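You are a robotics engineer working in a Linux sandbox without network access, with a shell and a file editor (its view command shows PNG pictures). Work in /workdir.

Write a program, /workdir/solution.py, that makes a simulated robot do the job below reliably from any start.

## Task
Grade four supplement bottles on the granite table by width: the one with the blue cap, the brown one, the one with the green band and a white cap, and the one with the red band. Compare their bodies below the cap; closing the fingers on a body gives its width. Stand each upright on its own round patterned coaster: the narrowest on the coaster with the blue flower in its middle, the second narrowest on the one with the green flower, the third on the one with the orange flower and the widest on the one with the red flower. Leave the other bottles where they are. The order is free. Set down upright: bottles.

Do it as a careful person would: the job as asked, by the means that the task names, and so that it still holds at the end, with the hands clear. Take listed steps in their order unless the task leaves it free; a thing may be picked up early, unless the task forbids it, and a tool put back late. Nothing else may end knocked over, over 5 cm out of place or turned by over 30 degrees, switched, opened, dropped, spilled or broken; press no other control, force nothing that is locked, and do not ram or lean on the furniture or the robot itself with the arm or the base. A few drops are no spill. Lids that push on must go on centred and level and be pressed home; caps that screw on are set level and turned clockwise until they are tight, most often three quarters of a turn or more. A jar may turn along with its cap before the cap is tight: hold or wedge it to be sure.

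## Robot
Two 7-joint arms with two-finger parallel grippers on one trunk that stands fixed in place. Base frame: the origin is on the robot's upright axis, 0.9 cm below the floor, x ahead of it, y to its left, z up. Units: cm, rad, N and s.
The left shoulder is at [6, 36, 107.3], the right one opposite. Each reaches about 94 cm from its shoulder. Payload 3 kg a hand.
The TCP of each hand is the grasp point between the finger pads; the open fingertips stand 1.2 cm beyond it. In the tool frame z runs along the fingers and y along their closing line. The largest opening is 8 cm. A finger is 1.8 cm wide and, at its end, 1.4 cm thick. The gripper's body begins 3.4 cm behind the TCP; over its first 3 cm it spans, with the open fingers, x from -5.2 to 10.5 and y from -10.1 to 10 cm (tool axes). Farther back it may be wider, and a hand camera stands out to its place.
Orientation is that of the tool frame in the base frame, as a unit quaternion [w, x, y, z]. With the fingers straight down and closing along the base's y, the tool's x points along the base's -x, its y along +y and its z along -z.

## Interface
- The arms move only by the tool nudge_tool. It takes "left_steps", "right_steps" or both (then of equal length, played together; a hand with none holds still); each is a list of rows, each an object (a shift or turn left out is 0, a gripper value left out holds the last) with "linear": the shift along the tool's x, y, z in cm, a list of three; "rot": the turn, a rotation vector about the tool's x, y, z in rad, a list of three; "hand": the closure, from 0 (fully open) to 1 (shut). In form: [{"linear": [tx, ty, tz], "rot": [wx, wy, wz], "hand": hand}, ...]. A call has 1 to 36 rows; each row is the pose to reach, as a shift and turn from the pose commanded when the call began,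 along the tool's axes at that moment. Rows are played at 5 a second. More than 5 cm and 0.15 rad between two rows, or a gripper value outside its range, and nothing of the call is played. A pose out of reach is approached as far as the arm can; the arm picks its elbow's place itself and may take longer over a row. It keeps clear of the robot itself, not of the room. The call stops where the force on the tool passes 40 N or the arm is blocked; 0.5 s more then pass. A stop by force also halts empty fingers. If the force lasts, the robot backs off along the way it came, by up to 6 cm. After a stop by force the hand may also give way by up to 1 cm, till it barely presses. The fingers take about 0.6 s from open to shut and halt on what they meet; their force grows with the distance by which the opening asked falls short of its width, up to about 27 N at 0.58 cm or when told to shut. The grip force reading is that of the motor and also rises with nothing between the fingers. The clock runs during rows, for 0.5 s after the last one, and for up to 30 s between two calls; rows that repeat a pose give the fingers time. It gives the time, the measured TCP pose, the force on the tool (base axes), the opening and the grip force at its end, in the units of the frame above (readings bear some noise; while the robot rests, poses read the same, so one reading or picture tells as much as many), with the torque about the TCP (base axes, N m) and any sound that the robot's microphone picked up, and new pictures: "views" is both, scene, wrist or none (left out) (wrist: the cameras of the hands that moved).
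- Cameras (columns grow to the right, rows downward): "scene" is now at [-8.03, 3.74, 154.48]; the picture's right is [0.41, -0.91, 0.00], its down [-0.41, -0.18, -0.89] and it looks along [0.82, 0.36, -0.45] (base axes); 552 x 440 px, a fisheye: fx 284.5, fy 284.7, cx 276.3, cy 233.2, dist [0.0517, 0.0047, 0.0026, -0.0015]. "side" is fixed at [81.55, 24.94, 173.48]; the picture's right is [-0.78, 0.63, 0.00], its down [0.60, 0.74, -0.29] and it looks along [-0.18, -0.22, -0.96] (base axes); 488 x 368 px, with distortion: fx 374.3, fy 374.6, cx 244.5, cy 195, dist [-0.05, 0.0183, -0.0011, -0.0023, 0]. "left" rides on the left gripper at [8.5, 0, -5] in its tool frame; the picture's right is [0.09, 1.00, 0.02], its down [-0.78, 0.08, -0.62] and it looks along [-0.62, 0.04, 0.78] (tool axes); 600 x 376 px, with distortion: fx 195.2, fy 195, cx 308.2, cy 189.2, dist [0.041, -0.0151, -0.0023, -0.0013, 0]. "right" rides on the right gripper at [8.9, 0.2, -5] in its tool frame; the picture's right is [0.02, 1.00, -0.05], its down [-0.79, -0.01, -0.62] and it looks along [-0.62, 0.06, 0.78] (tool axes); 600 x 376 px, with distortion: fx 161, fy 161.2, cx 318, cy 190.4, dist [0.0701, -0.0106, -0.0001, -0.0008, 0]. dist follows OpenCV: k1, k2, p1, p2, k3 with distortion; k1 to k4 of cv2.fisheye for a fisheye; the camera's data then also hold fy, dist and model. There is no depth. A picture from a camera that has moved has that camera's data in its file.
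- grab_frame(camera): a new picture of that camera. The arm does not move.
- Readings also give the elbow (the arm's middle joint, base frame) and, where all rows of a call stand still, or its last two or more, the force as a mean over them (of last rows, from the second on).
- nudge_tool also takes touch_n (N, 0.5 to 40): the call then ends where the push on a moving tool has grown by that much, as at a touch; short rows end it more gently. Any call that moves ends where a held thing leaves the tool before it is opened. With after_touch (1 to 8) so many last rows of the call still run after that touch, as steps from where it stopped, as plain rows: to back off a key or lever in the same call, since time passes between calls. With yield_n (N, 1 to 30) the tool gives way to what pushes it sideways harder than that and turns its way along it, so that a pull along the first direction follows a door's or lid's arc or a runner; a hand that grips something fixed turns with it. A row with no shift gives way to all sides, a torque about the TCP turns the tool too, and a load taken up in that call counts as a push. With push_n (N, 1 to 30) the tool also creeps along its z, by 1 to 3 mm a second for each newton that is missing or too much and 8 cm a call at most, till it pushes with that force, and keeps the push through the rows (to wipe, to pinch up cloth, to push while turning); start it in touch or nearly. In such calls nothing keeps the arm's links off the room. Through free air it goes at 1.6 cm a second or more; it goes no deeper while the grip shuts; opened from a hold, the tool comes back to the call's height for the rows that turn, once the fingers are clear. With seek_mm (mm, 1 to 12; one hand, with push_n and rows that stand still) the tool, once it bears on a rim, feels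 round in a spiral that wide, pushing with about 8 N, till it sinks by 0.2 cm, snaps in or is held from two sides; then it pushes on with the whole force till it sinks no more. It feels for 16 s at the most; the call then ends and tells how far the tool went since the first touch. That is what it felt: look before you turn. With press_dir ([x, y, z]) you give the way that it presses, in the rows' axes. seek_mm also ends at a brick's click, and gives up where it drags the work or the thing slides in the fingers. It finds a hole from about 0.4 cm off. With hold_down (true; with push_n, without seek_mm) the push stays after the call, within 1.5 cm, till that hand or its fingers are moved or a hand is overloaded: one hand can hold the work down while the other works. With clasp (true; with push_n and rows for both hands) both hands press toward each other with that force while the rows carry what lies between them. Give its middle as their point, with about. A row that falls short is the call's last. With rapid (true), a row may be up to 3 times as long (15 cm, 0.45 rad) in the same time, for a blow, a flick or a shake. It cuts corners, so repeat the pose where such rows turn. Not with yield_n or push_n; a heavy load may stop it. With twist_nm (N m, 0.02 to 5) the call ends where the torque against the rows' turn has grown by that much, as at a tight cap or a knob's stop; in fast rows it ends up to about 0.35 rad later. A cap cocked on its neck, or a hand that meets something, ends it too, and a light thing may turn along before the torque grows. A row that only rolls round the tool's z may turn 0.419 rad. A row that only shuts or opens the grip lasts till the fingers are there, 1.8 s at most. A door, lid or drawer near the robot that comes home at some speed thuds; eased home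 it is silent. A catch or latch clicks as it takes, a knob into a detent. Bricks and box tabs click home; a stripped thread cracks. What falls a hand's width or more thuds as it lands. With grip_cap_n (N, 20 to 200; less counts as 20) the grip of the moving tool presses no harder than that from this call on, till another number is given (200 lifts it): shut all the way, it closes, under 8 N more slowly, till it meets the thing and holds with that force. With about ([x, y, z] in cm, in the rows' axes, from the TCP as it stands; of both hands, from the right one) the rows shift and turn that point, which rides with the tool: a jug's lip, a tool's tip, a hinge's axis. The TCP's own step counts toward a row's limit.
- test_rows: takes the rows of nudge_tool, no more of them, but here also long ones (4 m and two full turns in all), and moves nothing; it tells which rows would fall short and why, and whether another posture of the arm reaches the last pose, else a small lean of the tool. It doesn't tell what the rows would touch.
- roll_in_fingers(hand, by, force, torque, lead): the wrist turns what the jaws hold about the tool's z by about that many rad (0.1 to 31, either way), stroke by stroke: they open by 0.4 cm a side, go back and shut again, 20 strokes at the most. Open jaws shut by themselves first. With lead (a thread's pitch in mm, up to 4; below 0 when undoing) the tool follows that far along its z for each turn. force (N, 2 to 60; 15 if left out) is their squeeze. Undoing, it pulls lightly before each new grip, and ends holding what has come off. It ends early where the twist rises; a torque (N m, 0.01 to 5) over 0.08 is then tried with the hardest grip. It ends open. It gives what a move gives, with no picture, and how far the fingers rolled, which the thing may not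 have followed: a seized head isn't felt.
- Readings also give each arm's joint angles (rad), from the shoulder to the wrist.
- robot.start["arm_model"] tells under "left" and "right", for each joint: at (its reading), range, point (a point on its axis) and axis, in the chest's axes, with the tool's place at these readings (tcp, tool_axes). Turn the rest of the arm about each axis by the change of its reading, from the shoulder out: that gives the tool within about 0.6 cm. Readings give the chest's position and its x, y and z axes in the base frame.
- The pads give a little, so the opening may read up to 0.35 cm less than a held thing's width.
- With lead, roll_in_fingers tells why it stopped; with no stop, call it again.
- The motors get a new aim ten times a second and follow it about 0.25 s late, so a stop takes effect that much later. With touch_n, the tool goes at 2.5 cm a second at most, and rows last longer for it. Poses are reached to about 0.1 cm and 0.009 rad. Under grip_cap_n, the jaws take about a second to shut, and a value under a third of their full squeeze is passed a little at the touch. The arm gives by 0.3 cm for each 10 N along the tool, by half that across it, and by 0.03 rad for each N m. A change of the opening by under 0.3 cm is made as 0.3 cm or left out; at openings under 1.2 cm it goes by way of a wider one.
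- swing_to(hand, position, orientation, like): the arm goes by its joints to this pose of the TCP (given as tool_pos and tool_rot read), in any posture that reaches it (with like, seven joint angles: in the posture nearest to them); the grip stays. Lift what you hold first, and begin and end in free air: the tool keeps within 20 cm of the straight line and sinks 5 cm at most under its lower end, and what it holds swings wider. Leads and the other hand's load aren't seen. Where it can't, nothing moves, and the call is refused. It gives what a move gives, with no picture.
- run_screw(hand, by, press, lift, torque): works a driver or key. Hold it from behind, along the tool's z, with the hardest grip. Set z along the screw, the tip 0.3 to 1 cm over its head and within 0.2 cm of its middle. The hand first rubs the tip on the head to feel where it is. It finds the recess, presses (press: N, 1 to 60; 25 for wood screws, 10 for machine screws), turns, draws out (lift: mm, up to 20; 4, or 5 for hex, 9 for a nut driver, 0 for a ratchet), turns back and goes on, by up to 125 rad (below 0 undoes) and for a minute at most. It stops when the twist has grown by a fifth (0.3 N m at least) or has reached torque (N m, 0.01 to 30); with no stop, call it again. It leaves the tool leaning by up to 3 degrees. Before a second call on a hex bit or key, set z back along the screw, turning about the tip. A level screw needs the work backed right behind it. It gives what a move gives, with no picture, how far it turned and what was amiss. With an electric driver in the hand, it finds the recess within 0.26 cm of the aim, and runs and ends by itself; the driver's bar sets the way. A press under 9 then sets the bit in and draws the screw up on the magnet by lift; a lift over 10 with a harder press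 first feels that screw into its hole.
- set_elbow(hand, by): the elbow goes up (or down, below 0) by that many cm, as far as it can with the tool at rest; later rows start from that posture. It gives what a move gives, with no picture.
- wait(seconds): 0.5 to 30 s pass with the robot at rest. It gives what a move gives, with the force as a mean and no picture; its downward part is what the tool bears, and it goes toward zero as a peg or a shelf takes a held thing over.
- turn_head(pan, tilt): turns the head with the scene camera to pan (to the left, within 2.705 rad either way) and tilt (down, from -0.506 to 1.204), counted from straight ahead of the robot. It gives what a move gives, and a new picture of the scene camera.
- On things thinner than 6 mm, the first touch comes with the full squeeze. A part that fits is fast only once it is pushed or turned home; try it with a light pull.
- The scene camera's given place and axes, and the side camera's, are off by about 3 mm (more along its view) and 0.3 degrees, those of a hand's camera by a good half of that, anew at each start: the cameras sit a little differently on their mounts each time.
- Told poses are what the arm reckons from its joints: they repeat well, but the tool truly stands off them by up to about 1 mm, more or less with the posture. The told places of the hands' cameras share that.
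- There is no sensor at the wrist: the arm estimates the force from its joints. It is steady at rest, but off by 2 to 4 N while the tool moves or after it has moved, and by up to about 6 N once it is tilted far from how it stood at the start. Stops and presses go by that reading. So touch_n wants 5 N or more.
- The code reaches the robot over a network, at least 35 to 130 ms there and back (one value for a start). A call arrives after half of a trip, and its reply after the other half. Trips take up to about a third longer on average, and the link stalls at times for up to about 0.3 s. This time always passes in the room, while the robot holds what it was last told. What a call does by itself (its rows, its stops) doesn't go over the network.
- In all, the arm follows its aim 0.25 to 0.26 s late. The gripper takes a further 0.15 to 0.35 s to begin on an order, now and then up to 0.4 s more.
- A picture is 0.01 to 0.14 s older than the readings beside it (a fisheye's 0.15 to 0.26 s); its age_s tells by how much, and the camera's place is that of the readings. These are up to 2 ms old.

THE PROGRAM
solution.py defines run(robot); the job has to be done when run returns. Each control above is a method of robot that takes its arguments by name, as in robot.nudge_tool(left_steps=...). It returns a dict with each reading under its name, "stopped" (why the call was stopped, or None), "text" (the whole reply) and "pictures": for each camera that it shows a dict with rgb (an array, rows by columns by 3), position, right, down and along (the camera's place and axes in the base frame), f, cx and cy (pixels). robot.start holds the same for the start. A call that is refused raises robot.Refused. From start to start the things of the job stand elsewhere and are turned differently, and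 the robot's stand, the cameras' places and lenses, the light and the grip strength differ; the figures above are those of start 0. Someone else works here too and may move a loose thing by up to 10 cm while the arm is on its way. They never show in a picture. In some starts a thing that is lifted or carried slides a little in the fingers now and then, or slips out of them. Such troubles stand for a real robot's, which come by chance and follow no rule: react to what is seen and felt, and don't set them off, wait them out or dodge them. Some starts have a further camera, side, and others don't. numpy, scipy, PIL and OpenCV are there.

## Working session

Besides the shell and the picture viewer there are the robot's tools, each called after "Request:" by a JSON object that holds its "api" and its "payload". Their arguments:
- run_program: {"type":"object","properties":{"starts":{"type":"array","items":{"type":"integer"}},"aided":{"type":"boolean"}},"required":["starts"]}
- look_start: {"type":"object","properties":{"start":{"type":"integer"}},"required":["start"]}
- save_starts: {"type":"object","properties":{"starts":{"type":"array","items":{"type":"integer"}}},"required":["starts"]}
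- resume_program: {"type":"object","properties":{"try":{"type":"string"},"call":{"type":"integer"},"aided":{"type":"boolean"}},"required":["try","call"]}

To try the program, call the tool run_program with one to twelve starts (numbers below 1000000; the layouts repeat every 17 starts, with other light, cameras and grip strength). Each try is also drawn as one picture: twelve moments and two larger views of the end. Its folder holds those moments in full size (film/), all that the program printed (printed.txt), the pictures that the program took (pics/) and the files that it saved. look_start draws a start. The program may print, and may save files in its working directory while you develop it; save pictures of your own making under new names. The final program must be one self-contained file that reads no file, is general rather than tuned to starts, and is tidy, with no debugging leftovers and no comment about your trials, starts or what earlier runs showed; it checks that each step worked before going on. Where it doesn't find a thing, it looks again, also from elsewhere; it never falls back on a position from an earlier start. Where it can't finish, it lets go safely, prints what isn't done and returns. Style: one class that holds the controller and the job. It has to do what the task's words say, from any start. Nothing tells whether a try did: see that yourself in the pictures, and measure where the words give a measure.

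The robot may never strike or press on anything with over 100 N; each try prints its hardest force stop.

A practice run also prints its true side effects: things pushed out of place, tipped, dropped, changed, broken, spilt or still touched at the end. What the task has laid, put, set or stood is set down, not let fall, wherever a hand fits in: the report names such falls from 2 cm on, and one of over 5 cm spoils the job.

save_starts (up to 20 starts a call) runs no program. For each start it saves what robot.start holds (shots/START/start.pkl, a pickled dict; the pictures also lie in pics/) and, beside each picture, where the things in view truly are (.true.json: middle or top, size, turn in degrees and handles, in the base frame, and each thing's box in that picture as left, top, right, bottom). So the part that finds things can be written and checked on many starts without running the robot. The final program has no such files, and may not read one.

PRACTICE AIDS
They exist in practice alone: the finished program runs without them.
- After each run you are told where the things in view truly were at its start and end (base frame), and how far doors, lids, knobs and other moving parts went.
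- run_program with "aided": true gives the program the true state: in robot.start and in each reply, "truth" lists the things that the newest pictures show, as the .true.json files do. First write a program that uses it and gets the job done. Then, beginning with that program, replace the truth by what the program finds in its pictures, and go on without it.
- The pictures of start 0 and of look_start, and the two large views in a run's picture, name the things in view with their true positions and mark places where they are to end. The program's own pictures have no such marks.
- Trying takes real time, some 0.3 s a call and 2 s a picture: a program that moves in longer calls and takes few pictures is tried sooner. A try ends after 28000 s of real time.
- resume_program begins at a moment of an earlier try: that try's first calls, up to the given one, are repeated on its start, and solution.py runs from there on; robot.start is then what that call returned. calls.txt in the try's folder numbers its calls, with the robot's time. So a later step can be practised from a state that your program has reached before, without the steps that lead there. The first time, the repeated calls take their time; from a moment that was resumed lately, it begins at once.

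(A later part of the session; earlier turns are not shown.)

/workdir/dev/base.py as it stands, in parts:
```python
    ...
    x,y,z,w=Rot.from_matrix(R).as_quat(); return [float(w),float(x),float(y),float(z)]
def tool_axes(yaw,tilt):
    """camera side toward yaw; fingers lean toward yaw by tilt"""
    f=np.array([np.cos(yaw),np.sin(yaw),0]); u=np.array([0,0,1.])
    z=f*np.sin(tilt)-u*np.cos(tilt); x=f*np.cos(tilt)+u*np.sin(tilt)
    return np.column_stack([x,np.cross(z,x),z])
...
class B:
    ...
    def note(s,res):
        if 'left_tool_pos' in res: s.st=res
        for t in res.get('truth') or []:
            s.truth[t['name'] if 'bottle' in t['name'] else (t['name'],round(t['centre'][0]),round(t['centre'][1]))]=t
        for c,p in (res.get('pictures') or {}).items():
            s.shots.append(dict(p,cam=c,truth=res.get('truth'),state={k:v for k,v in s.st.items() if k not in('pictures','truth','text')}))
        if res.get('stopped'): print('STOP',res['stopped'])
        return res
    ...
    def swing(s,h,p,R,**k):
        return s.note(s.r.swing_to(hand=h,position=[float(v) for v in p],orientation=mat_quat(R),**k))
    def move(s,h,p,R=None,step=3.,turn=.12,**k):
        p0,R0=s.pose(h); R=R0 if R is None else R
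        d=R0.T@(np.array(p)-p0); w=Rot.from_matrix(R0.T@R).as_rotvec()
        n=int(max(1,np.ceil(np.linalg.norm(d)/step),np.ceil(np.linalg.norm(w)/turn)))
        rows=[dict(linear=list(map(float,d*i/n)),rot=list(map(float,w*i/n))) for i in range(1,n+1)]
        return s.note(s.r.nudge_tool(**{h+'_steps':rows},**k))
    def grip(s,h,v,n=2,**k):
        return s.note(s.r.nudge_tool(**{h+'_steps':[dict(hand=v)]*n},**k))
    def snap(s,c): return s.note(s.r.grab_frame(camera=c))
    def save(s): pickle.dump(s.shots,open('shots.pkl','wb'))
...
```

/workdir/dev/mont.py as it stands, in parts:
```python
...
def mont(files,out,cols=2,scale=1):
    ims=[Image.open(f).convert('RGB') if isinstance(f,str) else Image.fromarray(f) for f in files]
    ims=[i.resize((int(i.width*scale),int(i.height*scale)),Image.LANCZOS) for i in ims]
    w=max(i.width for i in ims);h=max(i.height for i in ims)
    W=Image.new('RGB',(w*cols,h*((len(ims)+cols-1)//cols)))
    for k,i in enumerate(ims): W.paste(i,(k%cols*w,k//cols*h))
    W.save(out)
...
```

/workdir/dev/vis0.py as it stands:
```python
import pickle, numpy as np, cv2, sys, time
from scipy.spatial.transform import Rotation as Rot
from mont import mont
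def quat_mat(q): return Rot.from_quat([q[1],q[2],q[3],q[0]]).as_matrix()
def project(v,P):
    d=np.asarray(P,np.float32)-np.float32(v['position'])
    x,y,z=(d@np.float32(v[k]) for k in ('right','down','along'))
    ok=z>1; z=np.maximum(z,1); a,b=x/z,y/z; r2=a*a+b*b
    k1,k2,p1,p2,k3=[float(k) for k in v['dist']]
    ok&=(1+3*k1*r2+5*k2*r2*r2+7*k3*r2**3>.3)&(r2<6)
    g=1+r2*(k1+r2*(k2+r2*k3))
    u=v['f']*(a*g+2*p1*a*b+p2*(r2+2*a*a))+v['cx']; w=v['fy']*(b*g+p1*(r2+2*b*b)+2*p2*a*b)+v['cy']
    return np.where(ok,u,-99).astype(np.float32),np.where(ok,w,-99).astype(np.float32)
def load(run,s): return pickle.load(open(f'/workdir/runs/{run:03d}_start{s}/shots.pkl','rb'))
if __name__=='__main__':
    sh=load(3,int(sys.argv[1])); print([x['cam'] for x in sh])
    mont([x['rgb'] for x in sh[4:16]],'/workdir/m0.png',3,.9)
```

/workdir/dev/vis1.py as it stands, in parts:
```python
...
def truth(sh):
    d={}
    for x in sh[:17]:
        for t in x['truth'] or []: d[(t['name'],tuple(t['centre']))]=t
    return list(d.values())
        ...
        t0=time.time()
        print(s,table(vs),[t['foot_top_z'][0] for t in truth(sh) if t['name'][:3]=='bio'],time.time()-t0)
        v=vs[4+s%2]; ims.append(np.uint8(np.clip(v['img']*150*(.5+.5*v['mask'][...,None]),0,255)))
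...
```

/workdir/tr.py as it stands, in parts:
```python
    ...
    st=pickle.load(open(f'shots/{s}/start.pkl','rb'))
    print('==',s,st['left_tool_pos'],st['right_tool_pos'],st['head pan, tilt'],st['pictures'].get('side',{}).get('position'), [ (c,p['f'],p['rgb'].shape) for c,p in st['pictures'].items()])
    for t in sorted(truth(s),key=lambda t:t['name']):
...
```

View /workdir/m0.png

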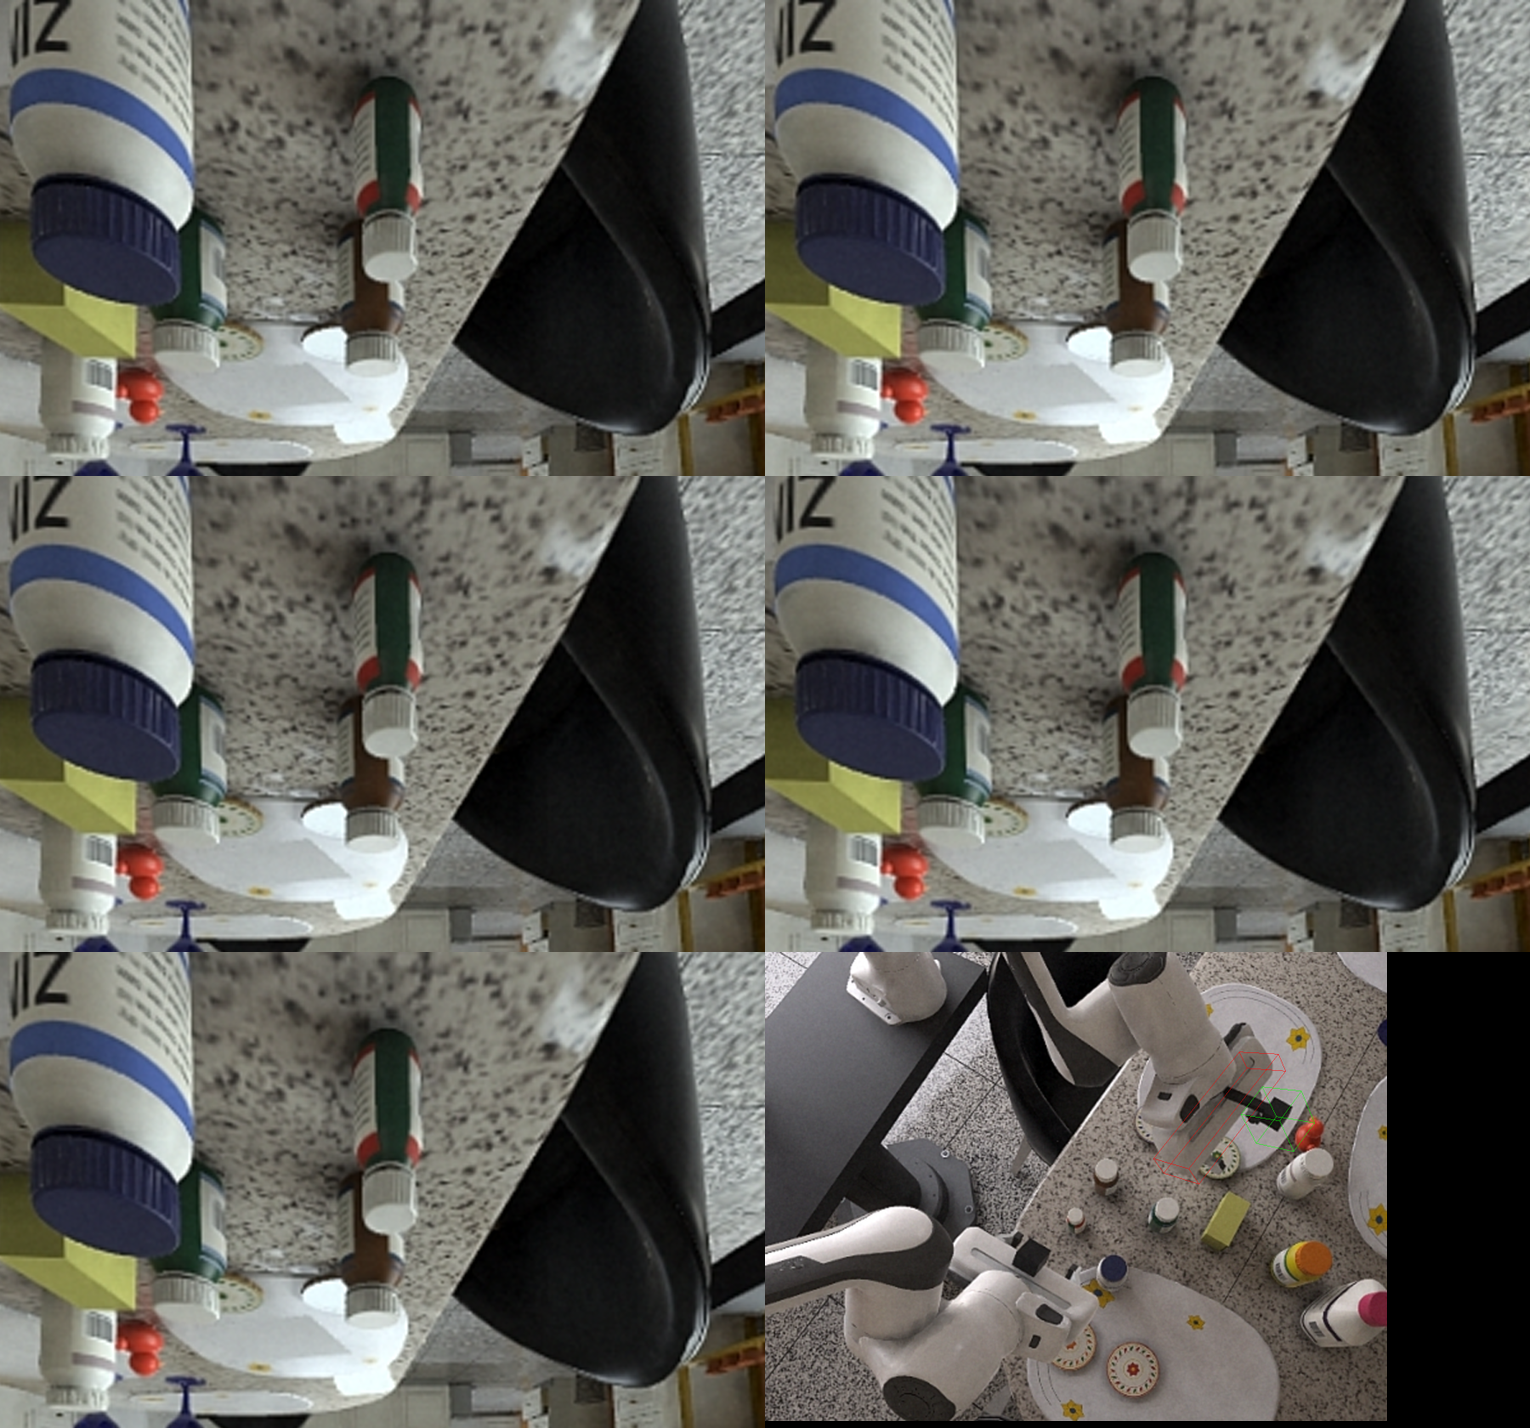

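```bash
cd /workdir/dev; python3 - <<'E'
from vis1 import *
sh=load(5,1); ims=[]
def box(im,v,lo,hi,col):
    R=quat_mat(v['state']['left_tool_rot']); p=np.array(v['state']['left_tool_pos'])
    C=np.array(list(itertools.product(*zip(lo,hi)))); u,w=project(v,p+C@R.T)
    for i in range(8):
        for j in range(i):
            if (C[i]!=C[j]).sum()==1: cv2.line(im,(int(u[i]*3+1),int(w[i]*3+1)),(int(u[j]*3+1),int(w[j]*3+1)),col,1)
for v in sh[4:8]:
    im=cv2.resize(v['rgb'],None,fx=3,fy=3,interpolation=cv2.INTER_CUBIC)
    box(im,v,(-3.2,-10.1,-6.4),(3.2,10.1,-3.4),(255,0,0)); box(im,v,(6.7,-2.3,-8.5),(12,2.3,-3.4),(0,255,0))
    ims.append(im[520:1020,550:1250][::-1,::-1])
mont(ims,'/workdir/m0.png',2,1)
E
```

```text
(no output)
```

View /workdir/m0.png

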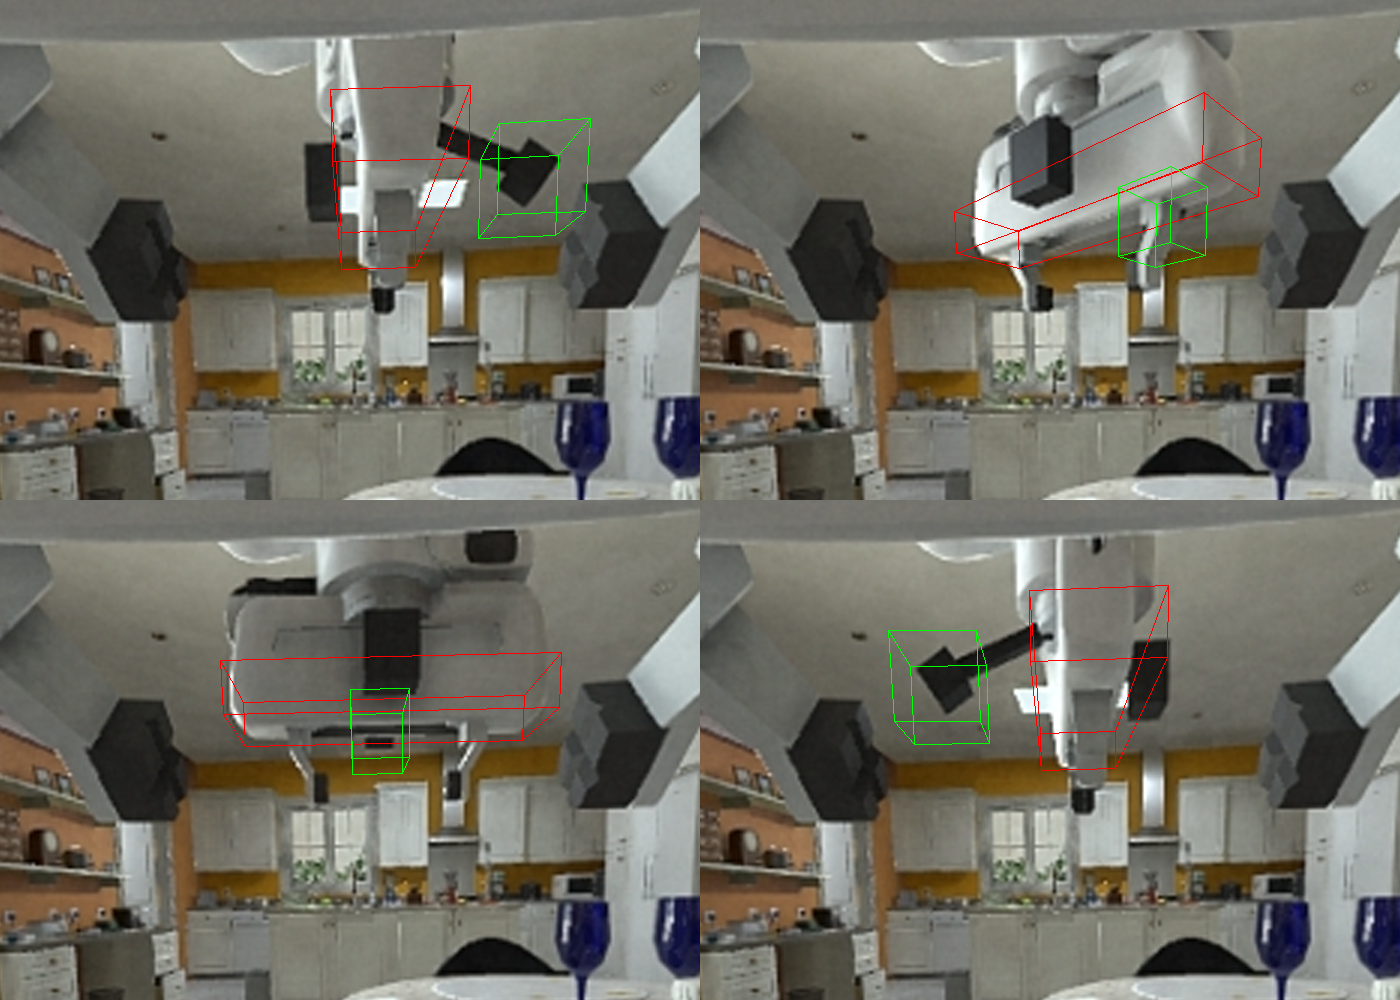

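```bash
cd /workdir/dev; cat > ctl.py <<'E'
import itertools
from types import SimpleNamespace as Record
import heapq
import cv2
import numpy as np
from scipy import ndimage
from scipy.spatial.transform import Rotation

HANDS = ("left", "right")
UP = np.array([0.0, 0.0, 1.0])
FLOWERS = ("blue", "green", "orange", "red")
PALM, PALM_GAP = 3.4, 0.25
HAND_BOXES = [((-1, 4, -1), (1, 5.5, 1.2)), ((-1, -5.5, -1), (1, -4, 1.2)),
              ((-1.1, 4.5, -3.4), (1.1, 6.7, -2.2)), ((-1.1, -6.7, -3.4), (1.1, -4.5, -2.2)),
              ((-2.1, -10.3, -10.3), (2.1, 10.3, -3.4)), ((-5.3, -1.8, -9.5), (-2.5, 1.8, -5)),
              ((6.8, -2.4, -8.7), (11.3, 2.4, -3.9)), ((3.5, -1, -7), (5.5, 1, -6.2)),
              ((-4.6, -4.6, -12), (4.6, 4.6, -10.3))]
YAWS = np.radians(np.arange(0, 360, 10))
TILTS = np.array([0, .2, -.2, .4, -.4, .6, -.6, .75, .9])
HOVER, HIGH, CARRY = 15.0, 26.0, 3.0
SURVEY = [(62, 38, 2, .35), (74, 38, 2, .5), (84, 38, 2, .65), (84, 14, -22, .65), (74, 14, -22, .5), (62, 14, -22, .35)]


def unit(v):
    return v / np.linalg.norm(v, axis=-1, keepdims=True)


def tool_axes(yaw, tilt):
    yaw, tilt = (a[..., None] for a in np.broadcast_arrays(yaw, tilt))
    ahead = np.concatenate([np.cos(yaw), np.sin(yaw), 0 * yaw], -1)
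    x = ahead * np.cos(tilt) + UP * np.sin(tilt)
    z = ahead * np.sin(tilt) - UP * np.cos(tilt)
    return np.stack([x, np.cross(z, x), z], -1)


def box_points(low, high):
    lines = [np.linspace(a, b, int(np.ceil((b - a) / s)) + 1) for a, b, s in zip(low, high, (2.3, 1.7, 3.5))]
    return np.array(list(itertools.product(*lines)))


HAND_POINTS = np.concatenate([box_points(*box) for box in HAND_BOXES]).astype(np.float32)


def forward(arm, q):
    turn, shift = np.tile(np.eye(3), (len(q), 1, 1)), np.zeros((len(q), 3))
    points, axes = [], []
    for j in range(7):
        points.append(turn @ arm.points[j] + shift)
        axes.append(turn @ arm.axes[j])
        step = Rotation.from_rotvec(axes[j] * (q[:, j:j + 1] - arm.at[j])).as_matrix()
        turn = step @ turn
        shift = np.einsum("nij,nj->ni", step, shift - points[j]) + points[j]
    return np.stack(points, 1), np.stack(axes, 1), turn @ arm.tcp + shift, turn @ arm.tool


def inverse(arm, pos, rot):
    free = [0, 1, 3, 4, 5]
    low = np.maximum(arm.range[:, 0] + .1, [-2, -.3, 0, .62, -1.3, .12, -9])
    high = np.minimum(arm.range[:, 1] - .1, [2, 9, 0, 9, 1.3, 9, 9])
    q = np.tile([0, .6, 0, 1.6, 0, .8, 0], (len(pos), 1))
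    out = pos - arm.points[0]
    q[:, 0] = np.arctan2(out[:, 1], out[:, 0]) * arm.axes[0][2]
    for _ in range(16):
        points, axes, tcp, tool = forward(arm, q)
        error = np.concatenate([pos - tcp, 20 * (rot[..., 2] - tool[..., 2])], 1)
        rates = np.concatenate([np.cross(axes, tcp[:, None] - points),
                                20 * np.cross(axes, tool[:, None, :, 2])], 2)[:, free]
        step = np.linalg.solve(rates @ rates.transpose(0, 2, 1) + .3 * np.eye(5), rates @ error[..., None])[..., 0]
        q[:, free] += step / np.maximum(1, np.abs(step).max(1, keepdims=True) / .4)
        q = np.clip(q, low, high)
    roll = np.arctan2((np.cross(tool[..., 0], rot[..., 0]) * axes[:, 6]).sum(1), (tool[..., 0] * rot[..., 0]).sum(1))
    middle, half = arm.range[6].mean(), np.ptp(arm.range[6]) / 2
    q[:, 6] = (roll - middle + np.pi) % (2 * np.pi) + middle - np.pi
    ok = (np.linalg.norm(error, axis=1) < .05) & (abs(q[:, 6] - middle) < half - .3)
    wrist, across, back = points[:, 5], axes[:, 5], unit(points[:, 3] - points[:, 5])
    over = tcp - 20.7 * tool[..., 2]
    links = [over, over + 5 * tool[..., 2], wrist, wrist + 7 * across, wrist - 7 * across, wrist + 10 * back, wrist + 20 * back]
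    return Record(q=q, ok=ok, links=np.stack(links, 1))


def bottle_distance(bottle, points):
    rel = points - bottle.top.astype(np.float32)
    depth = -(rel @ bottle.axis.astype(np.float32))
    out = np.sqrt(np.maximum((rel * rel).sum(-1) - depth ** 2, 0))
    return np.minimum(*[np.hypot(np.maximum(out - radius, 0), np.maximum(np.maximum(begin - depth, depth - bottle.height), 0))
                        for radius, begin in ((bottle.cap, 0), (bottle.radius, 2.5))])


def changed(record, **fields):
    return Record(**{**vars(record), **fields})


class Grader:
    def __init__(self, robot):
        self.robot = robot
        self.state = robot.start
        chest, axes = np.array(self.state["chest position"]), np.array(self.state["chest axes"])
        self.arms = {hand: Record(points=chest + np.array(m["point"]) @ axes, axes=unit(np.array(m["axis"]) @ axes),
                                  tcp=chest + np.array(m["tcp"]) @ axes, tool=(np.array(m["tool_axes"]) @ axes).T,
                                  at=np.array(m["at"]), range=np.array(m["range"]))
                     for hand, m in self.state["arm_model"].items()}
        self.bottles, self.coasters, self.widths = {}, {}, {}
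        self.table = None

    # ---- motion
    def call(self, control, **arguments):
        reply = getattr(self.robot, control)(**arguments)
        if "left_tool_pos" in reply:
            self.state = reply
        return reply

    def pose(self, hand):
        w, x, y, z = self.state[hand + "_tool_rot"]
        return np.array(self.state[hand + "_tool_pos"]), Rotation.from_quat([x, y, z, w]).as_matrix()

    def is_at(self, hand, pos, rot, slack=.5):
        now, axes = self.pose(hand)
        return np.linalg.norm(now - pos) < slack and Rotation.from_matrix(axes.T @ rot).magnitude() < .04

    def move(self, goals, pace=3.0, **options):
        legs = {}
        for hand, (pos, rot) in goals.items():
            now, axes = self.pose(hand)
            legs[hand] = axes.T @ (pos - now), Rotation.from_matrix(axes.T @ rot).as_rotvec()
        count = max(max(np.linalg.norm(shift) / pace, np.linalg.norm(turn) / .11) for shift, turn in legs.values())
        shares = np.linspace(0, 1, min(int(count), 35) + 2)[1:]
        rows = {hand + "_steps": [{"linear": (shift * s).tolist(), "rot": (turn * s).tolist()} for s in shares]
                for hand, (shift, turn) in legs.items()}
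        reply = self.call("nudge_tool", **rows, **options)
        return not reply["stopped"] and all(self.is_at(hand, *goal) for hand, goal in goals.items())

    def swing(self, hand, pos, rot):
        x, y, z, w = Rotation.from_matrix(rot).as_quat().tolist()
        like = inverse(self.arms[hand], pos[None], rot[None]).q[0]
        try:
            self.call("swing_to", hand=hand, position=pos.tolist(), orientation=[w, x, y, z], like=like.tolist())
        except self.robot.Refused as e:
            print('refused', e)
            return False
        return self.is_at(hand, pos, rot)

    def grip(self, hand, closure, force=200):
        self.call("nudge_tool", **{hand + "_steps": [{"hand": float(closure)}] * 2}, grip_cap_n=force)
        return self.state[hand + "_finger_gap"]

    def highest(self, hand, pos, rot, height):
        line = np.linspace(pos, [*pos[:2], self.table + height], 12)
        ok = inverse(self.arms[hand], line, np.tile(rot, (12, 1, 1))).ok
        return line[ok][-1] if ok.any() else line[-1]

    def rise(self, hand, height=HIGH):
        pos, rot = self.pose(hand)
        if pos[2] < self.table + height - 1:
            self.move({hand: (self.highest(hand, pos, rot, height), rot)})

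    def outward(self, hand, x, y, tilt):
        shoulder = self.arms[hand].points[0]
        return np.array([x, y, shoulder[2] - 2.5]), tool_axes(np.arctan2(y - shoulder[1], x - shoulder[0]), tilt)

    def park(self, hand):
        goal = self.outward(hand, 58, 55 if hand == "left" else -55, .2)
        if not self.is_at(hand, *goal):
            self.rise(hand)
            self.swing(hand, *goal)

    # ---- planning
    def clutter_distance(self, points):
        cells = np.rint((points - self.clutter.origin) / self.clutter.cell).astype(int)
        cells = np.clip(cells, 0, np.array(self.clutter.distance.shape) - 1)
        return self.clutter.distance[cells[..., 0], cells[..., 1], cells[..., 2]]

    def postures(self, hand, pos, rot):
        arm = inverse(self.arms[hand], pos, rot)
        body = np.concatenate([pos[:, None] + HAND_POINTS @ rot.transpose(0, 2, 1), arm.links], 1)[arm.ok].astype(np.float32)
        radii = np.r_[np.zeros(len(HAND_POINTS)), np.full(arm.links.shape[1], 6.3)]
        return Record(hand=hand, pos=pos, rot=rot, q=arm.q, ok=arm.ok, body=body, radii=radii, known={})

    def clearance(self, poses, bottles):
        room = np.full(len(poses.ok), -1.0)
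        keys = [None] + [tuple(bottle.top) for bottle in bottles]
        for key, bottle in zip(keys, [None] + bottles):
            if key not in poses.known:
                distance = (bottle_distance(bottle, poses.body) if bottle else
                            np.minimum(self.clutter_distance(poses.body), poses.body[..., 2] - self.table + .5))
                poses.known[key] = (distance - poses.radii).min(1)
        room[poses.ok] = np.min([poses.known[key] for key in keys], 0)
        return room

    def grasps(self, hand, bottle):
        tilt, yaw = (a.ravel() for a in np.meshgrid(TILTS, YAWS, indexing="ij"))
        rot = Rotation.align_vectors([bottle.axis], [UP])[0].as_matrix() @ tool_axes(yaw, tilt)
        behind = PALM - PALM_GAP - bottle.cap * abs(np.sin(tilt))
        cap = np.stack([(.8 + behind) * np.tan(tilt), 0 * tilt, -behind], 1)
        return self.postures(hand, bottle.top - np.einsum("nij,nj->ni", rot, cap), rot)

    def effort(self, poses, bottles):
        room, q = self.clearance(poses, bottles), poses.q
        cost = (3 * np.maximum(0, 1 - room / 2.5) ** 2 + 8 * np.maximum(0, 1 - room) + .3 * np.exp(-room / 4)
                + 3 * np.maximum(0, .9 - q[:, 3]) + 2 * np.maximum(0, .3 - q[:, 5])
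                + .3 * q[:, 4] ** 2 + .03 * abs(q[:, 6] + 2.8))
        return np.where(room > .3, cost, np.inf).reshape(len(TILTS), -1) + .5 * abs(TILTS)[:, None] + .1 * (TILTS < 0)[:, None]

    def stood(self, bottle, foot):
        return changed(bottle, top=foot + bottle.height * UP, axis=UP)

    def next_step(self, goals):
        names = list(self.bottles)
        spots = self.free_spots()
        sites = [[self.bottles[n]] + [self.stood(self.bottles[n], foot) for foot in spots + ([goals[n]] if n in goals else [])]
                 for n in names]
        cache = {}

        def options(i, site, hand, layout):
            if (i, site, hand) not in cache:
                cache[i, site, hand] = self.grasps(hand, sites[i][site])
            poses = cache[i, site, hand]
            return poses, self.effort(poses, [sites[k][s] for k, s in enumerate(layout) if k != i])

        def best(i, layout, to=None):
            found = Record(cost=np.inf)
            if to is not None:
                there = sites[i][to]
                line = there.top - np.linspace(0, there.height, 6)[:, None] * UP
                if any(bottle_distance(sites[k][s], line).min() < there.radius + .7 for k, s in enumerate(layout) if k != i):
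                    return found
            for hand in HANDS:
                take, taking = options(i, layout[i], hand, layout)
                put, putting = options(i, to, hand, layout) if to is not None else (take, np.zeros_like(taking))
                roll = abs(take.q[:, 6].reshape(len(TILTS), -1, 1) - put.q[:, 6].reshape(len(TILTS), 1, -1))
                cost = taking[:, :, None] + putting[:, None, :] + .1 * roll
                t, a, b = np.unravel_index(cost.argmin(), cost.shape)
                if cost[t, a, b] < found.cost:
                    a, b, c = t * len(YAWS) + a, t * len(YAWS) + b, cost[t, a, b]
                    found = Record(cost=c, name=names[i], hand=hand, tilt=TILTS[t], take=(take.pos[a], take.rot[a]), put=(put.pos[b], put.rot[b]),
                                   roll=put.q[b, 6] - take.q[a, 6],
                                   to=sites[i][to] if to is not None else None, final=to is not None and to > len(spots))
            return found

        order = itertools.count()
        queue, seen = [(0, next(order), (0,) * len(names), None)], set()
        while queue:
            cost, _, layout, first = heapq.heappop(queue)
            if not np.isfinite(cost):
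                break
            if layout is None or goals and all(s > len(spots) for n, s in zip(names, layout) if n in goals):
                return first
            if layout in seen:
                continue
            seen.add(layout)
            if not goals:
                steps = [best(i, layout) for i, n in enumerate(names) if n not in self.widths]
                heapq.heappush(queue, (cost + sum(s.cost for s in steps), next(order), None, first or min(steps, key=lambda s: (s.hand, s.cost))))
            for i, name in enumerate(names):
                for to in range(1, len(sites[i])):
                    if to != layout[i] <= len(spots) and (name in goals or not goals):
                        step = best(i, layout, to)
                        heapq.heappush(queue, (cost + step.cost + 3, next(order), layout[:i] + (to,) + layout[i + 1:], first or step))
        return None

    def route(self, hand, held, goal, turn):
        """held: bottle as held now"""
        pos, rot = self.pose(hand)
        others = [b for b in self.bottles.values() if b.name != held.name]
        line = (held.top - np.linspace(0, held.height, 5)[:, None] * held.axis - pos) @ rot
        across = np.cross(UP, goal - pos)
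        across /= max(np.linalg.norm(across), 1e-6)
        shares = np.linspace(0, 1, 25)
        rots = Rotation.from_rotvec(np.outer(shares * turn, UP)).as_matrix() @ rot
        hang = pos[2] - (held.top - held.height * held.axis)[2]
        found = Record(cost=np.inf)
        for height in (CARRY, 5, 8, 11, 14, 17, 22):
            if found.cost < 6 * height:
                break
            bends = list(itertools.product(np.arange(-16, 17, 4), repeat=2))
            paths = np.array([np.linspace(pos, goal, 25) + np.outer(np.interp(shares, [0, .25, .75, 1], [0, a, b, 0]), across) for a, b in bends])
            paths[..., 2] = self.table + height + hang
            flat, turned = paths.reshape(-1, 3), np.tile(rots, (len(paths), 1, 1))
            room = self.clearance(self.postures(hand, flat, turned), others)
            load = flat[:, None] + line @ turned.transpose(0, 2, 1)
            ring = load[:, :, None] + held.radius * tool_axes(YAWS[::3], 0.)[:, :, 0]
            near = np.min([self.clutter_distance(ring)] + [bottle_distance(b, ring) for b in others], 0).min((1, 2))
            room = np.minimum(room, near).reshape(len(paths), -1)
            off = self.off_table(load[:, -1]).reshape(len(paths), -1)
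            length = np.linalg.norm(np.diff(paths, axis=1), axis=2).sum(1)
            cost = length - length.min() + 6 * height + 25 * np.maximum(0, 2.2 - room.min(1)) ** 2 + 10 * np.maximum(0, 3 - room).mean(1) + 30 * off.mean(1)
            cost[room.min(1) < .3] = np.inf
            if cost.min() < found.cost:
                k = cost.argmin()
                found = Record(cost=cost.min(), height=height, room=room[k].min(), bend=bends[k], poses=[(paths[k, i], rots[i]) for i in (0, 6, 18, 24)])
        return found
E
cat > aided.py <<'E'
from ctl import *
import pickle,time
NAMES={'zinc bottle':'blue cap','fish oil bottle':'brown','magnesium bottle':'green band','biotin bottle':'red band'}
CAP={'blue cap':2.1,'brown':1.9,'green band':2.0,'red band':1.35}
class Aided(Grader):
    def __init__(s,robot):
        super().__init__(robot); s.shots=[]; s.T={}; s.tag='start'; s.n=0; s.note(robot.start)
    def note(s,r):
        for t in r.get('truth') or []:
            k=t['name']
            if k=='tile coaster':
                ks=[q for q in s.T if q[0]=='coaster']
                d=[np.linalg.norm(np.subtract(s.T[q]['centre'],t['centre'])) for q in ks]
                k=ks[np.argmin(d)] if ks and (min(d)<4 or len(ks)==4) else ('coaster',len(ks))
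            if 'placemat' in k or 'napkin' in k: continue
            if k in s.T and np.linalg.norm(np.subtract(s.T[k]['centre'],t['centre']))>.6 and not(s.tag.split(':')[0] in('lift','carry','lower') and NAMES.get(k)==s.tag.split(':')[1]):
                print('MOVED',s.n,s.tag,k,s.T[k]['centre'],t['centre'],t['tilt'],r.get('left_tool_pos'),r.get('right_tool_pos'),r.get('t'))
            s.T[k]=t
        for c,p in (r.get('pictures') or {}).items():
            s.shots.append(dict(p,cam=c,tag=s.tag,truth=list(s.T.values()),state={k:v for k,v in s.state.items() if k not in('pictures','truth','text')}))
        if r.get('stopped') and not s.tag.startswith('lower'): print('STOP',s.n,s.tag,r['stopped'])
    def call(s,c,**k):
        r=super().call(c,**k); s.n+=1; s.note(r); return r
    def off_table(s,p): return np.maximum(0,60-p[...,0])
    def free_spots(s):
        X,Y=np.meshgrid(np.arange(62,80.),np.arange(-4,18.)); P=np.c_[X.ravel(),Y.ravel(),np.full(X.size,s.table)]
        room=np.min([s.clutter_distance(P+UP)]+[bottle_distance(b,P+UP) for b in s.bottles.values()]+[np.linalg.norm(P-c,axis=1)-3 for c in s.coasters.values()],0)
        far=np.max([np.linalg.norm((P-a.points[0])[:,:2],axis=1) for a in s.arms.values()],0)
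        sc=np.minimum(room,8)-.4*np.maximum(0,far-78)
        return [P[sc.argmax()]] if room[sc.argmax()]>4.5 else []
    def world(s):
        if s.table is None: s.table=s.T['biotin bottle']['foot_top_z'][0]
        for k,n in NAMES.items():
            t=s.T[k]; s.bottles[n]=Record(name=n,top=np.array([*t['centre'][:2],t['foot_top_z'][1]]),axis=UP,height=t['size'][2],radius=t['size'][0]/2,cap=CAP[n],tilt=t['tilt'])
        if not hasattr(s,'ck'):
            ks=sorted([k for k in s.T if k[0]=='coaster'],key=lambda k:-s.T[k]['centre'][1]); x=lambda k:s.T[k]['centre'][0]
            s.ck=sorted(ks[:2],key=x)+sorted(ks[2:],key=x)
        s.coasters={f:np.array([*s.T[k]['centre'][:2],s.T[k]['foot_top_z'][1]]) for f,k in zip(FLOWERS,s.ck)}
    def clut(s):
        o=np.array([40,-50,s.table]); G=np.stack(np.meshgrid(np.arange(170),np.arange(240),np.arange(70),indexing='ij'),-1)*.5+o; occ=np.zeros(G.shape[:3],bool); occ[-1,-1,0]=True
        for k,t in s.T.items():
            if k in NAMES or k[0]=='coaster': continue
            occ|=(np.hypot(G[...,0]-t['centre'][0],G[...,1]-t['centre'][1])<max(t['size'][:2])/2)&(G[...,2]<t['foot_top_z'][1])
        s.clutter=Record(origin=o,cell=.5,distance=ndimage.distance_transform_edt(~occ)*.5)
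    def survey(s):
        s.tag='survey'
        for i,(x,l,r,t) in enumerate(SURVEY):
            g={h:s.outward(h,x,y,t) for h,y in zip(HANDS,(l,r))}
            if i==0:
                for h in HANDS:
                    if s.table: s.rise(h)
                for h in HANDS:
                    if not s.swing(h,*g[h]): print('swing short')
            elif not s.move(g): print('survey short',i)
            for h in HANDS: s.call('grab_frame',camera=h)
        s.world(); s.clut()
    def inhand(s,h,n):
        k=[k for k in NAMES if NAMES[k]==n][0]; p,R=s.pose(h); t=s.T[k]
        return np.round((t['centre']-p)@R,1).tolist(),t['tilt'],s.state[h+'_finger_gap']
    def do(s,st):
        h,n=st.hand,st.name; b=s.bottles[n]; pos,rot=st.take
        s.tag='go:'+n
        s.park(HANDS[h=='left']); s.rise(h)
        if not s.swing(h,s.highest(h,pos,rot,HIGH),rot): print('swing short')
        s.tag='hover:'+n
        if not s.move({h:(np.array([*pos[:2],s.table+HOVER]),rot)},views='wrist'): print('hover short')
        s.world()
        if np.linalg.norm(s.bottles[n].top-b.top)>.5: return False
        s.tag='down:'+n
        ok=s.move({h:(pos,rot)},pace=.5,touch_n=8,views='wrist'); s.world()
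        if np.linalg.norm(s.bottles[n].top-b.top)>.5: return False
        e=np.round(s.pose(h)[0]-pos,2)
        s.tag='close:'+n
        if n not in s.widths: s.widths[n]=s.grip(h,1,20); print('width',n,h,st.tilt,s.widths[n],ok,e,round(st.cost,1))
        if st.to is None: s.grip(h,0); s.tag='up:'+n; s.rise(h); return True
        s.grip(h,1); log=[s.inhand(h,n)]
        turn=Rotation.from_matrix(st.put[1]@rot.T).as_rotvec()[2]; want=st.roll*s.arms[h].axes[6][2]
        turn+=2*np.pi*np.round((want-turn)/2/np.pi)
        ro=s.route(h,b,st.put[0],turn); print('carry',n,h,st.tilt,'final',st.final,'cost',round(st.cost,1),'h',ro.height,'room',round(ro.room,1),np.array(ro.bend),round(turn,1))
        for i,g in enumerate(ro.poses):
            s.tag=('carry:' if i else 'lift:')+n
            ok=s.move({h:g},pace=2 if i else 1,views='wrist'); log.append(s.inhand(h,n))
            if not ok:
                print('FAIL',i,log,np.round(s.pose(h)[0]-g[0],1),s.state['text'].split('\n')[-1])
                if s.state[h+'_finger_gap']<1 or s.state['stopped']:
                    s.tag='lost:'+n; s.call('wait',seconds=1); s.call('grab_frame',camera=h); print(s.inhand(h,n)); s.grip(h,0); return False
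        s.tag='lower:'+n
        s.move({h:(st.put[0]-1.0*UP,st.put[1])},pace=.15,touch_n=7); log.append(s.inhand(h,n))
        if np.ptp([l[0] for l in log],axis=0).max()>.25: print('SLID',log)
        print('  down',np.round(s.pose(h)[0]-st.put[0],2),s.state[h+'_contact_force'],bool(s.state['stopped']))
        s.tag='open:'+n; s.grip(h,0); s.rise(h,HOVER); s.call('grab_frame',camera=h); s.world()
        return True
    def go(s):
        s.survey()
        for _ in range(16):
            if any(b.tilt>20 for b in s.bottles.values()): print('LYING'); return
            goals={}
            if len(s.widths)==4:
                goals={n:s.coasters[f] for n,f in zip(sorted(s.widths,key=s.widths.get),FLOWERS) if np.linalg.norm((s.bottles[n].top-s.coasters[f])[:2])>1.2}
                if not goals: break
            st=s.next_step(goals)
            if st is None: print('NO PLAN'); break
            if not s.do(st): s.survey()
        s.survey()
def run(robot):
    a=Aided(robot); t0=time.time()
    try: a.go()
    finally: pickle.dump(a.shots,open('shots.pkl','wb')); print('real',round(time.time()-t0))
E
cat > plantest.py <<'E'
from aided import *
from vis1 import load,truth as tr3
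import sys; sys.path.insert(0,'..'); import os; os.chdir('..'); from tr import truth
for s in range(17):
    st=pickle.load(open(f'shots/{s}/start.pkl','rb')); st['truth']=tr3(load(3,s)) if s<9 else truth(s)
    a=Aided(Record(start=st)); a.world(); a.clut(); t0=time.time(); o=[]
    for _ in range(12):
        goals={}
        if len(a.widths)==4:
            goals={n:a.coasters[f] for n,f in zip(sorted(a.widths,key=a.widths.get),FLOWERS) if np.linalg.norm((a.bottles[n].top-a.coasters[f])[:2])>1.2}
            if not goals: break
        p=a.next_step(goals)
        if p is None: o.append('NONE'); break
        a.widths[p.name]=a.bottles[p.name].radius
        t='%s %s t%.2g c%.1f'%(p.name[:3],p.hand[0],p.tilt,p.cost)
        if p.to:
            a.pose=lambda h:p.take
            turn=Rotation.from_matrix(p.put[1]@p.take[1].T).as_rotvec()[2]; want=p.roll*a.arms[p.hand].axes[6][2]
            turn+=2*np.pi*np.round((want-turn)/2/np.pi)
            r=a.route(p.hand,a.bottles[p.name],p.put[0],turn)
            t+=(' >' if p.final else ' >STAGE')+(' h%g r%.1f'%(r.height,r.room) if r.cost<1e9 else 'NOROUTE'); a.bottles[p.name]=p.to
        o.append(t)
    print(s,' | '.join(o),round(time.time()-t0))
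E
python3 plantest.py
```

```text
0 gre l t0 c0.1 | bro l t0 c0.1 | red r t0 c0.2 | blu r t0.2 c0.2 | blu r t0.2 c0.4 > h3 r6.3 | red l t0 c0.3 > h3 r2.3 | gre l t0.4 c0.6 > h3 r3.8 | bro l t0 c0.2 > h3 r2.4 3
1 gre l t0 c0.1 | red l t0 c0.2 | blu r t0 c0.1 | bro r t0 c0.1 | blu r t0.2 c0.3 > h3 r6.4 | gre l t0.2 c0.5 > h3 r3.0 | bro l t0 c0.3 > h3 r4.1 | red l t0 c0.2 > h3 r4.1 3
2 blu l t0 c0.1 | gre l t0 c0.2 | red l t0.2 c1.0 | bro r t0 c0.2 | bro l t0 c0.3 > h11 r2.4 | blu l t0.4 c0.7 > h3 r6.8 | gre l t0 c0.4 > h3 r3.4 | red l t0 c0.2 > h3 r3.4 4
3 blu l t0 c0.0 | gre l t0 c0.1 | red l t0.4 c0.6 | bro r t0 c0.1 | blu r t0.4 c0.5 > h3 r6.3 | gre r t0.4 c0.8 > h3 r2.7 | red l t0.4 c1.2 > h3 r4.7 | bro l t0 c0.2 > h3 r3.6 3
4 gre l t0 c0.3 | red l t0 c0.4 | blu l t0.75 c0.9 | bro r t0 c0.2 | gre l t0 c0.4 > h11 r2.4 | red l t0 c0.2 > h3 r5.1 | bro l t0 c0.2 > h3 r4.9 | blu l t0.75 c1.4 > h3 r3.7 4
5 gre l t0 c0.1 | bro l t0 c0.1 | blu l t0.2 c0.2 | red l t0 c0.3 | blu r t0.6 c1.3 > h3 r5.7 | bro l t0 c0.3 > h3 r4.2 | gre r t0 c0.2 > h3 r4.3 | red l t0 c0.2 > h3 r3.0 3
6 gre l t0 c0.2 | bro l t0.4 c0.3 | blu r t0.4 c0.3 | red r t-0.2 c0.5 | bro l t0.4 c0.6 > h3 r3.5 | blu r t0.6 c0.7 > h3 r10.5 | gre r t0 c0.3 > h3 r1.5 | red l t0 c0.2 > h3 r2.6 3
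7 red l t0 c0.2 | bro l t0.2 c0.2 | gre r t0 c0.1 | blu r t0.2 c0.2 | bro l t0.2 c0.4 > h3 r5.5 | red l t0 c0.3 > h3 r3.4 | blu r t0.6 c1.0 > h3 r8.0 | gre r t0 c0.2 > h3 r4.4 3
8 red l t0 c0.1 | blu r t0 c0.1 | bro r t0 c0.1 | gre r t0 c0.1 | bro l t0 c0.2 > h3 r2.8 | blu r t0.2 c0.3 > h3 r7.2 | gre r t0 c0.2 > h3 r2.3 | red l t0 c0.2 > h3 r3.3 3
9 red l t0 c0.1 | blu r t0 c0.1 | bro r t0 c0.1 | gre r t0 c0.1 | red l t0 c0.2 > h3 r3.4 | bro l t0 c0.2 > h3 r2.7 | blu r t0.2 c0.3 > h3 r8.1 | gre r t0 c0.2 > h3 r3.6 3
10 blu r t0 c0.1 | gre r t0 c0.1 | red r t0 c0.1 | bro r t0.4 c0.3 | blu r t0 c0.1 > h3 r8.0 | gre r t0 c0.3 > h5 r2.7 | red l t0 c0.2 > h3 r7.2 | bro l t0.4 c0.9 > h3 r3.4 4
11 bro l t0 c0.1 | red l t0 c0.1 | gre l t0 c0.1 | blu l t0.4 c0.3 | gre r t0.2 c0.4 > h3 r3.2 | red l t0 c0.2 > h3 r4.9 | bro l t0 c0.1 > h3 r3.9 | blu r t0.4 c0.6 > h3 r4.4 3
12 red l t0 c0.3 | blu r t0 c0.1 | gre r t0 c0.1 | bro r t0 c0.2 | blu r t0.2 c0.6 > h3 r4.8 | red l t0 c0.3 > h3 r2.2 | bro l t0 c0.2 > h3 r2.5 | gre r t0 c0.2 > h3 r3.1 4
13 gre l t0 c0.1 | bro l t0 c0.1 | blu l t0.2 c0.2 | red r t0 c0.1 | bro l t0 c0.3 > h3 r4.6 | red l t0 c0.3 > h3 r3.9 | blu r t0.4 c0.7 > h3 r10.3 | gre r t0 c0.2 > h3 r3.8 4
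14 bro l t0 c0.1 | gre l t0 c0.2 | blu r t0 c0.1 | red r t0 c0.1 | blu r t0.2 c0.4 > h3 r6.9 | gre l t0.2 c0.7 > h3 r3.0 | red l t0 c0.2 > h3 r1.8 | bro l t0 c0.2 > h3 r3.8 4
15 gre l t0 c0.1 | blu r t0 c0.1 | bro r t0 c0.1 | red r t0 c0.1 | red l t0 c0.2 > h3 r2.1 | blu r t0.2 c0.3 > h3 r7.3 | gre l t0.4 c0.8 > h3 r4.8 | bro l t0 c0.1 > h3 r3.8 4
16 blu l t0 c0.1 | gre l t0.2 c0.2 | red l t-0.4 c0.5 | bro r t0 c0.2 | bro l t0 c0.4 > h3 r1.5 | red l t0 c0.3 > h3 r2.8 | blu r t0.2 c0.3 > h3 r9.9 | gre l t0.4 c0.6 > h3 r5.6 4
```

```bash
cd /workdir; (cat dev/ctl.py; sed 1d dev/aided.py) > solution.py; python3 -c "import solution"
```

```text
(no output)
```

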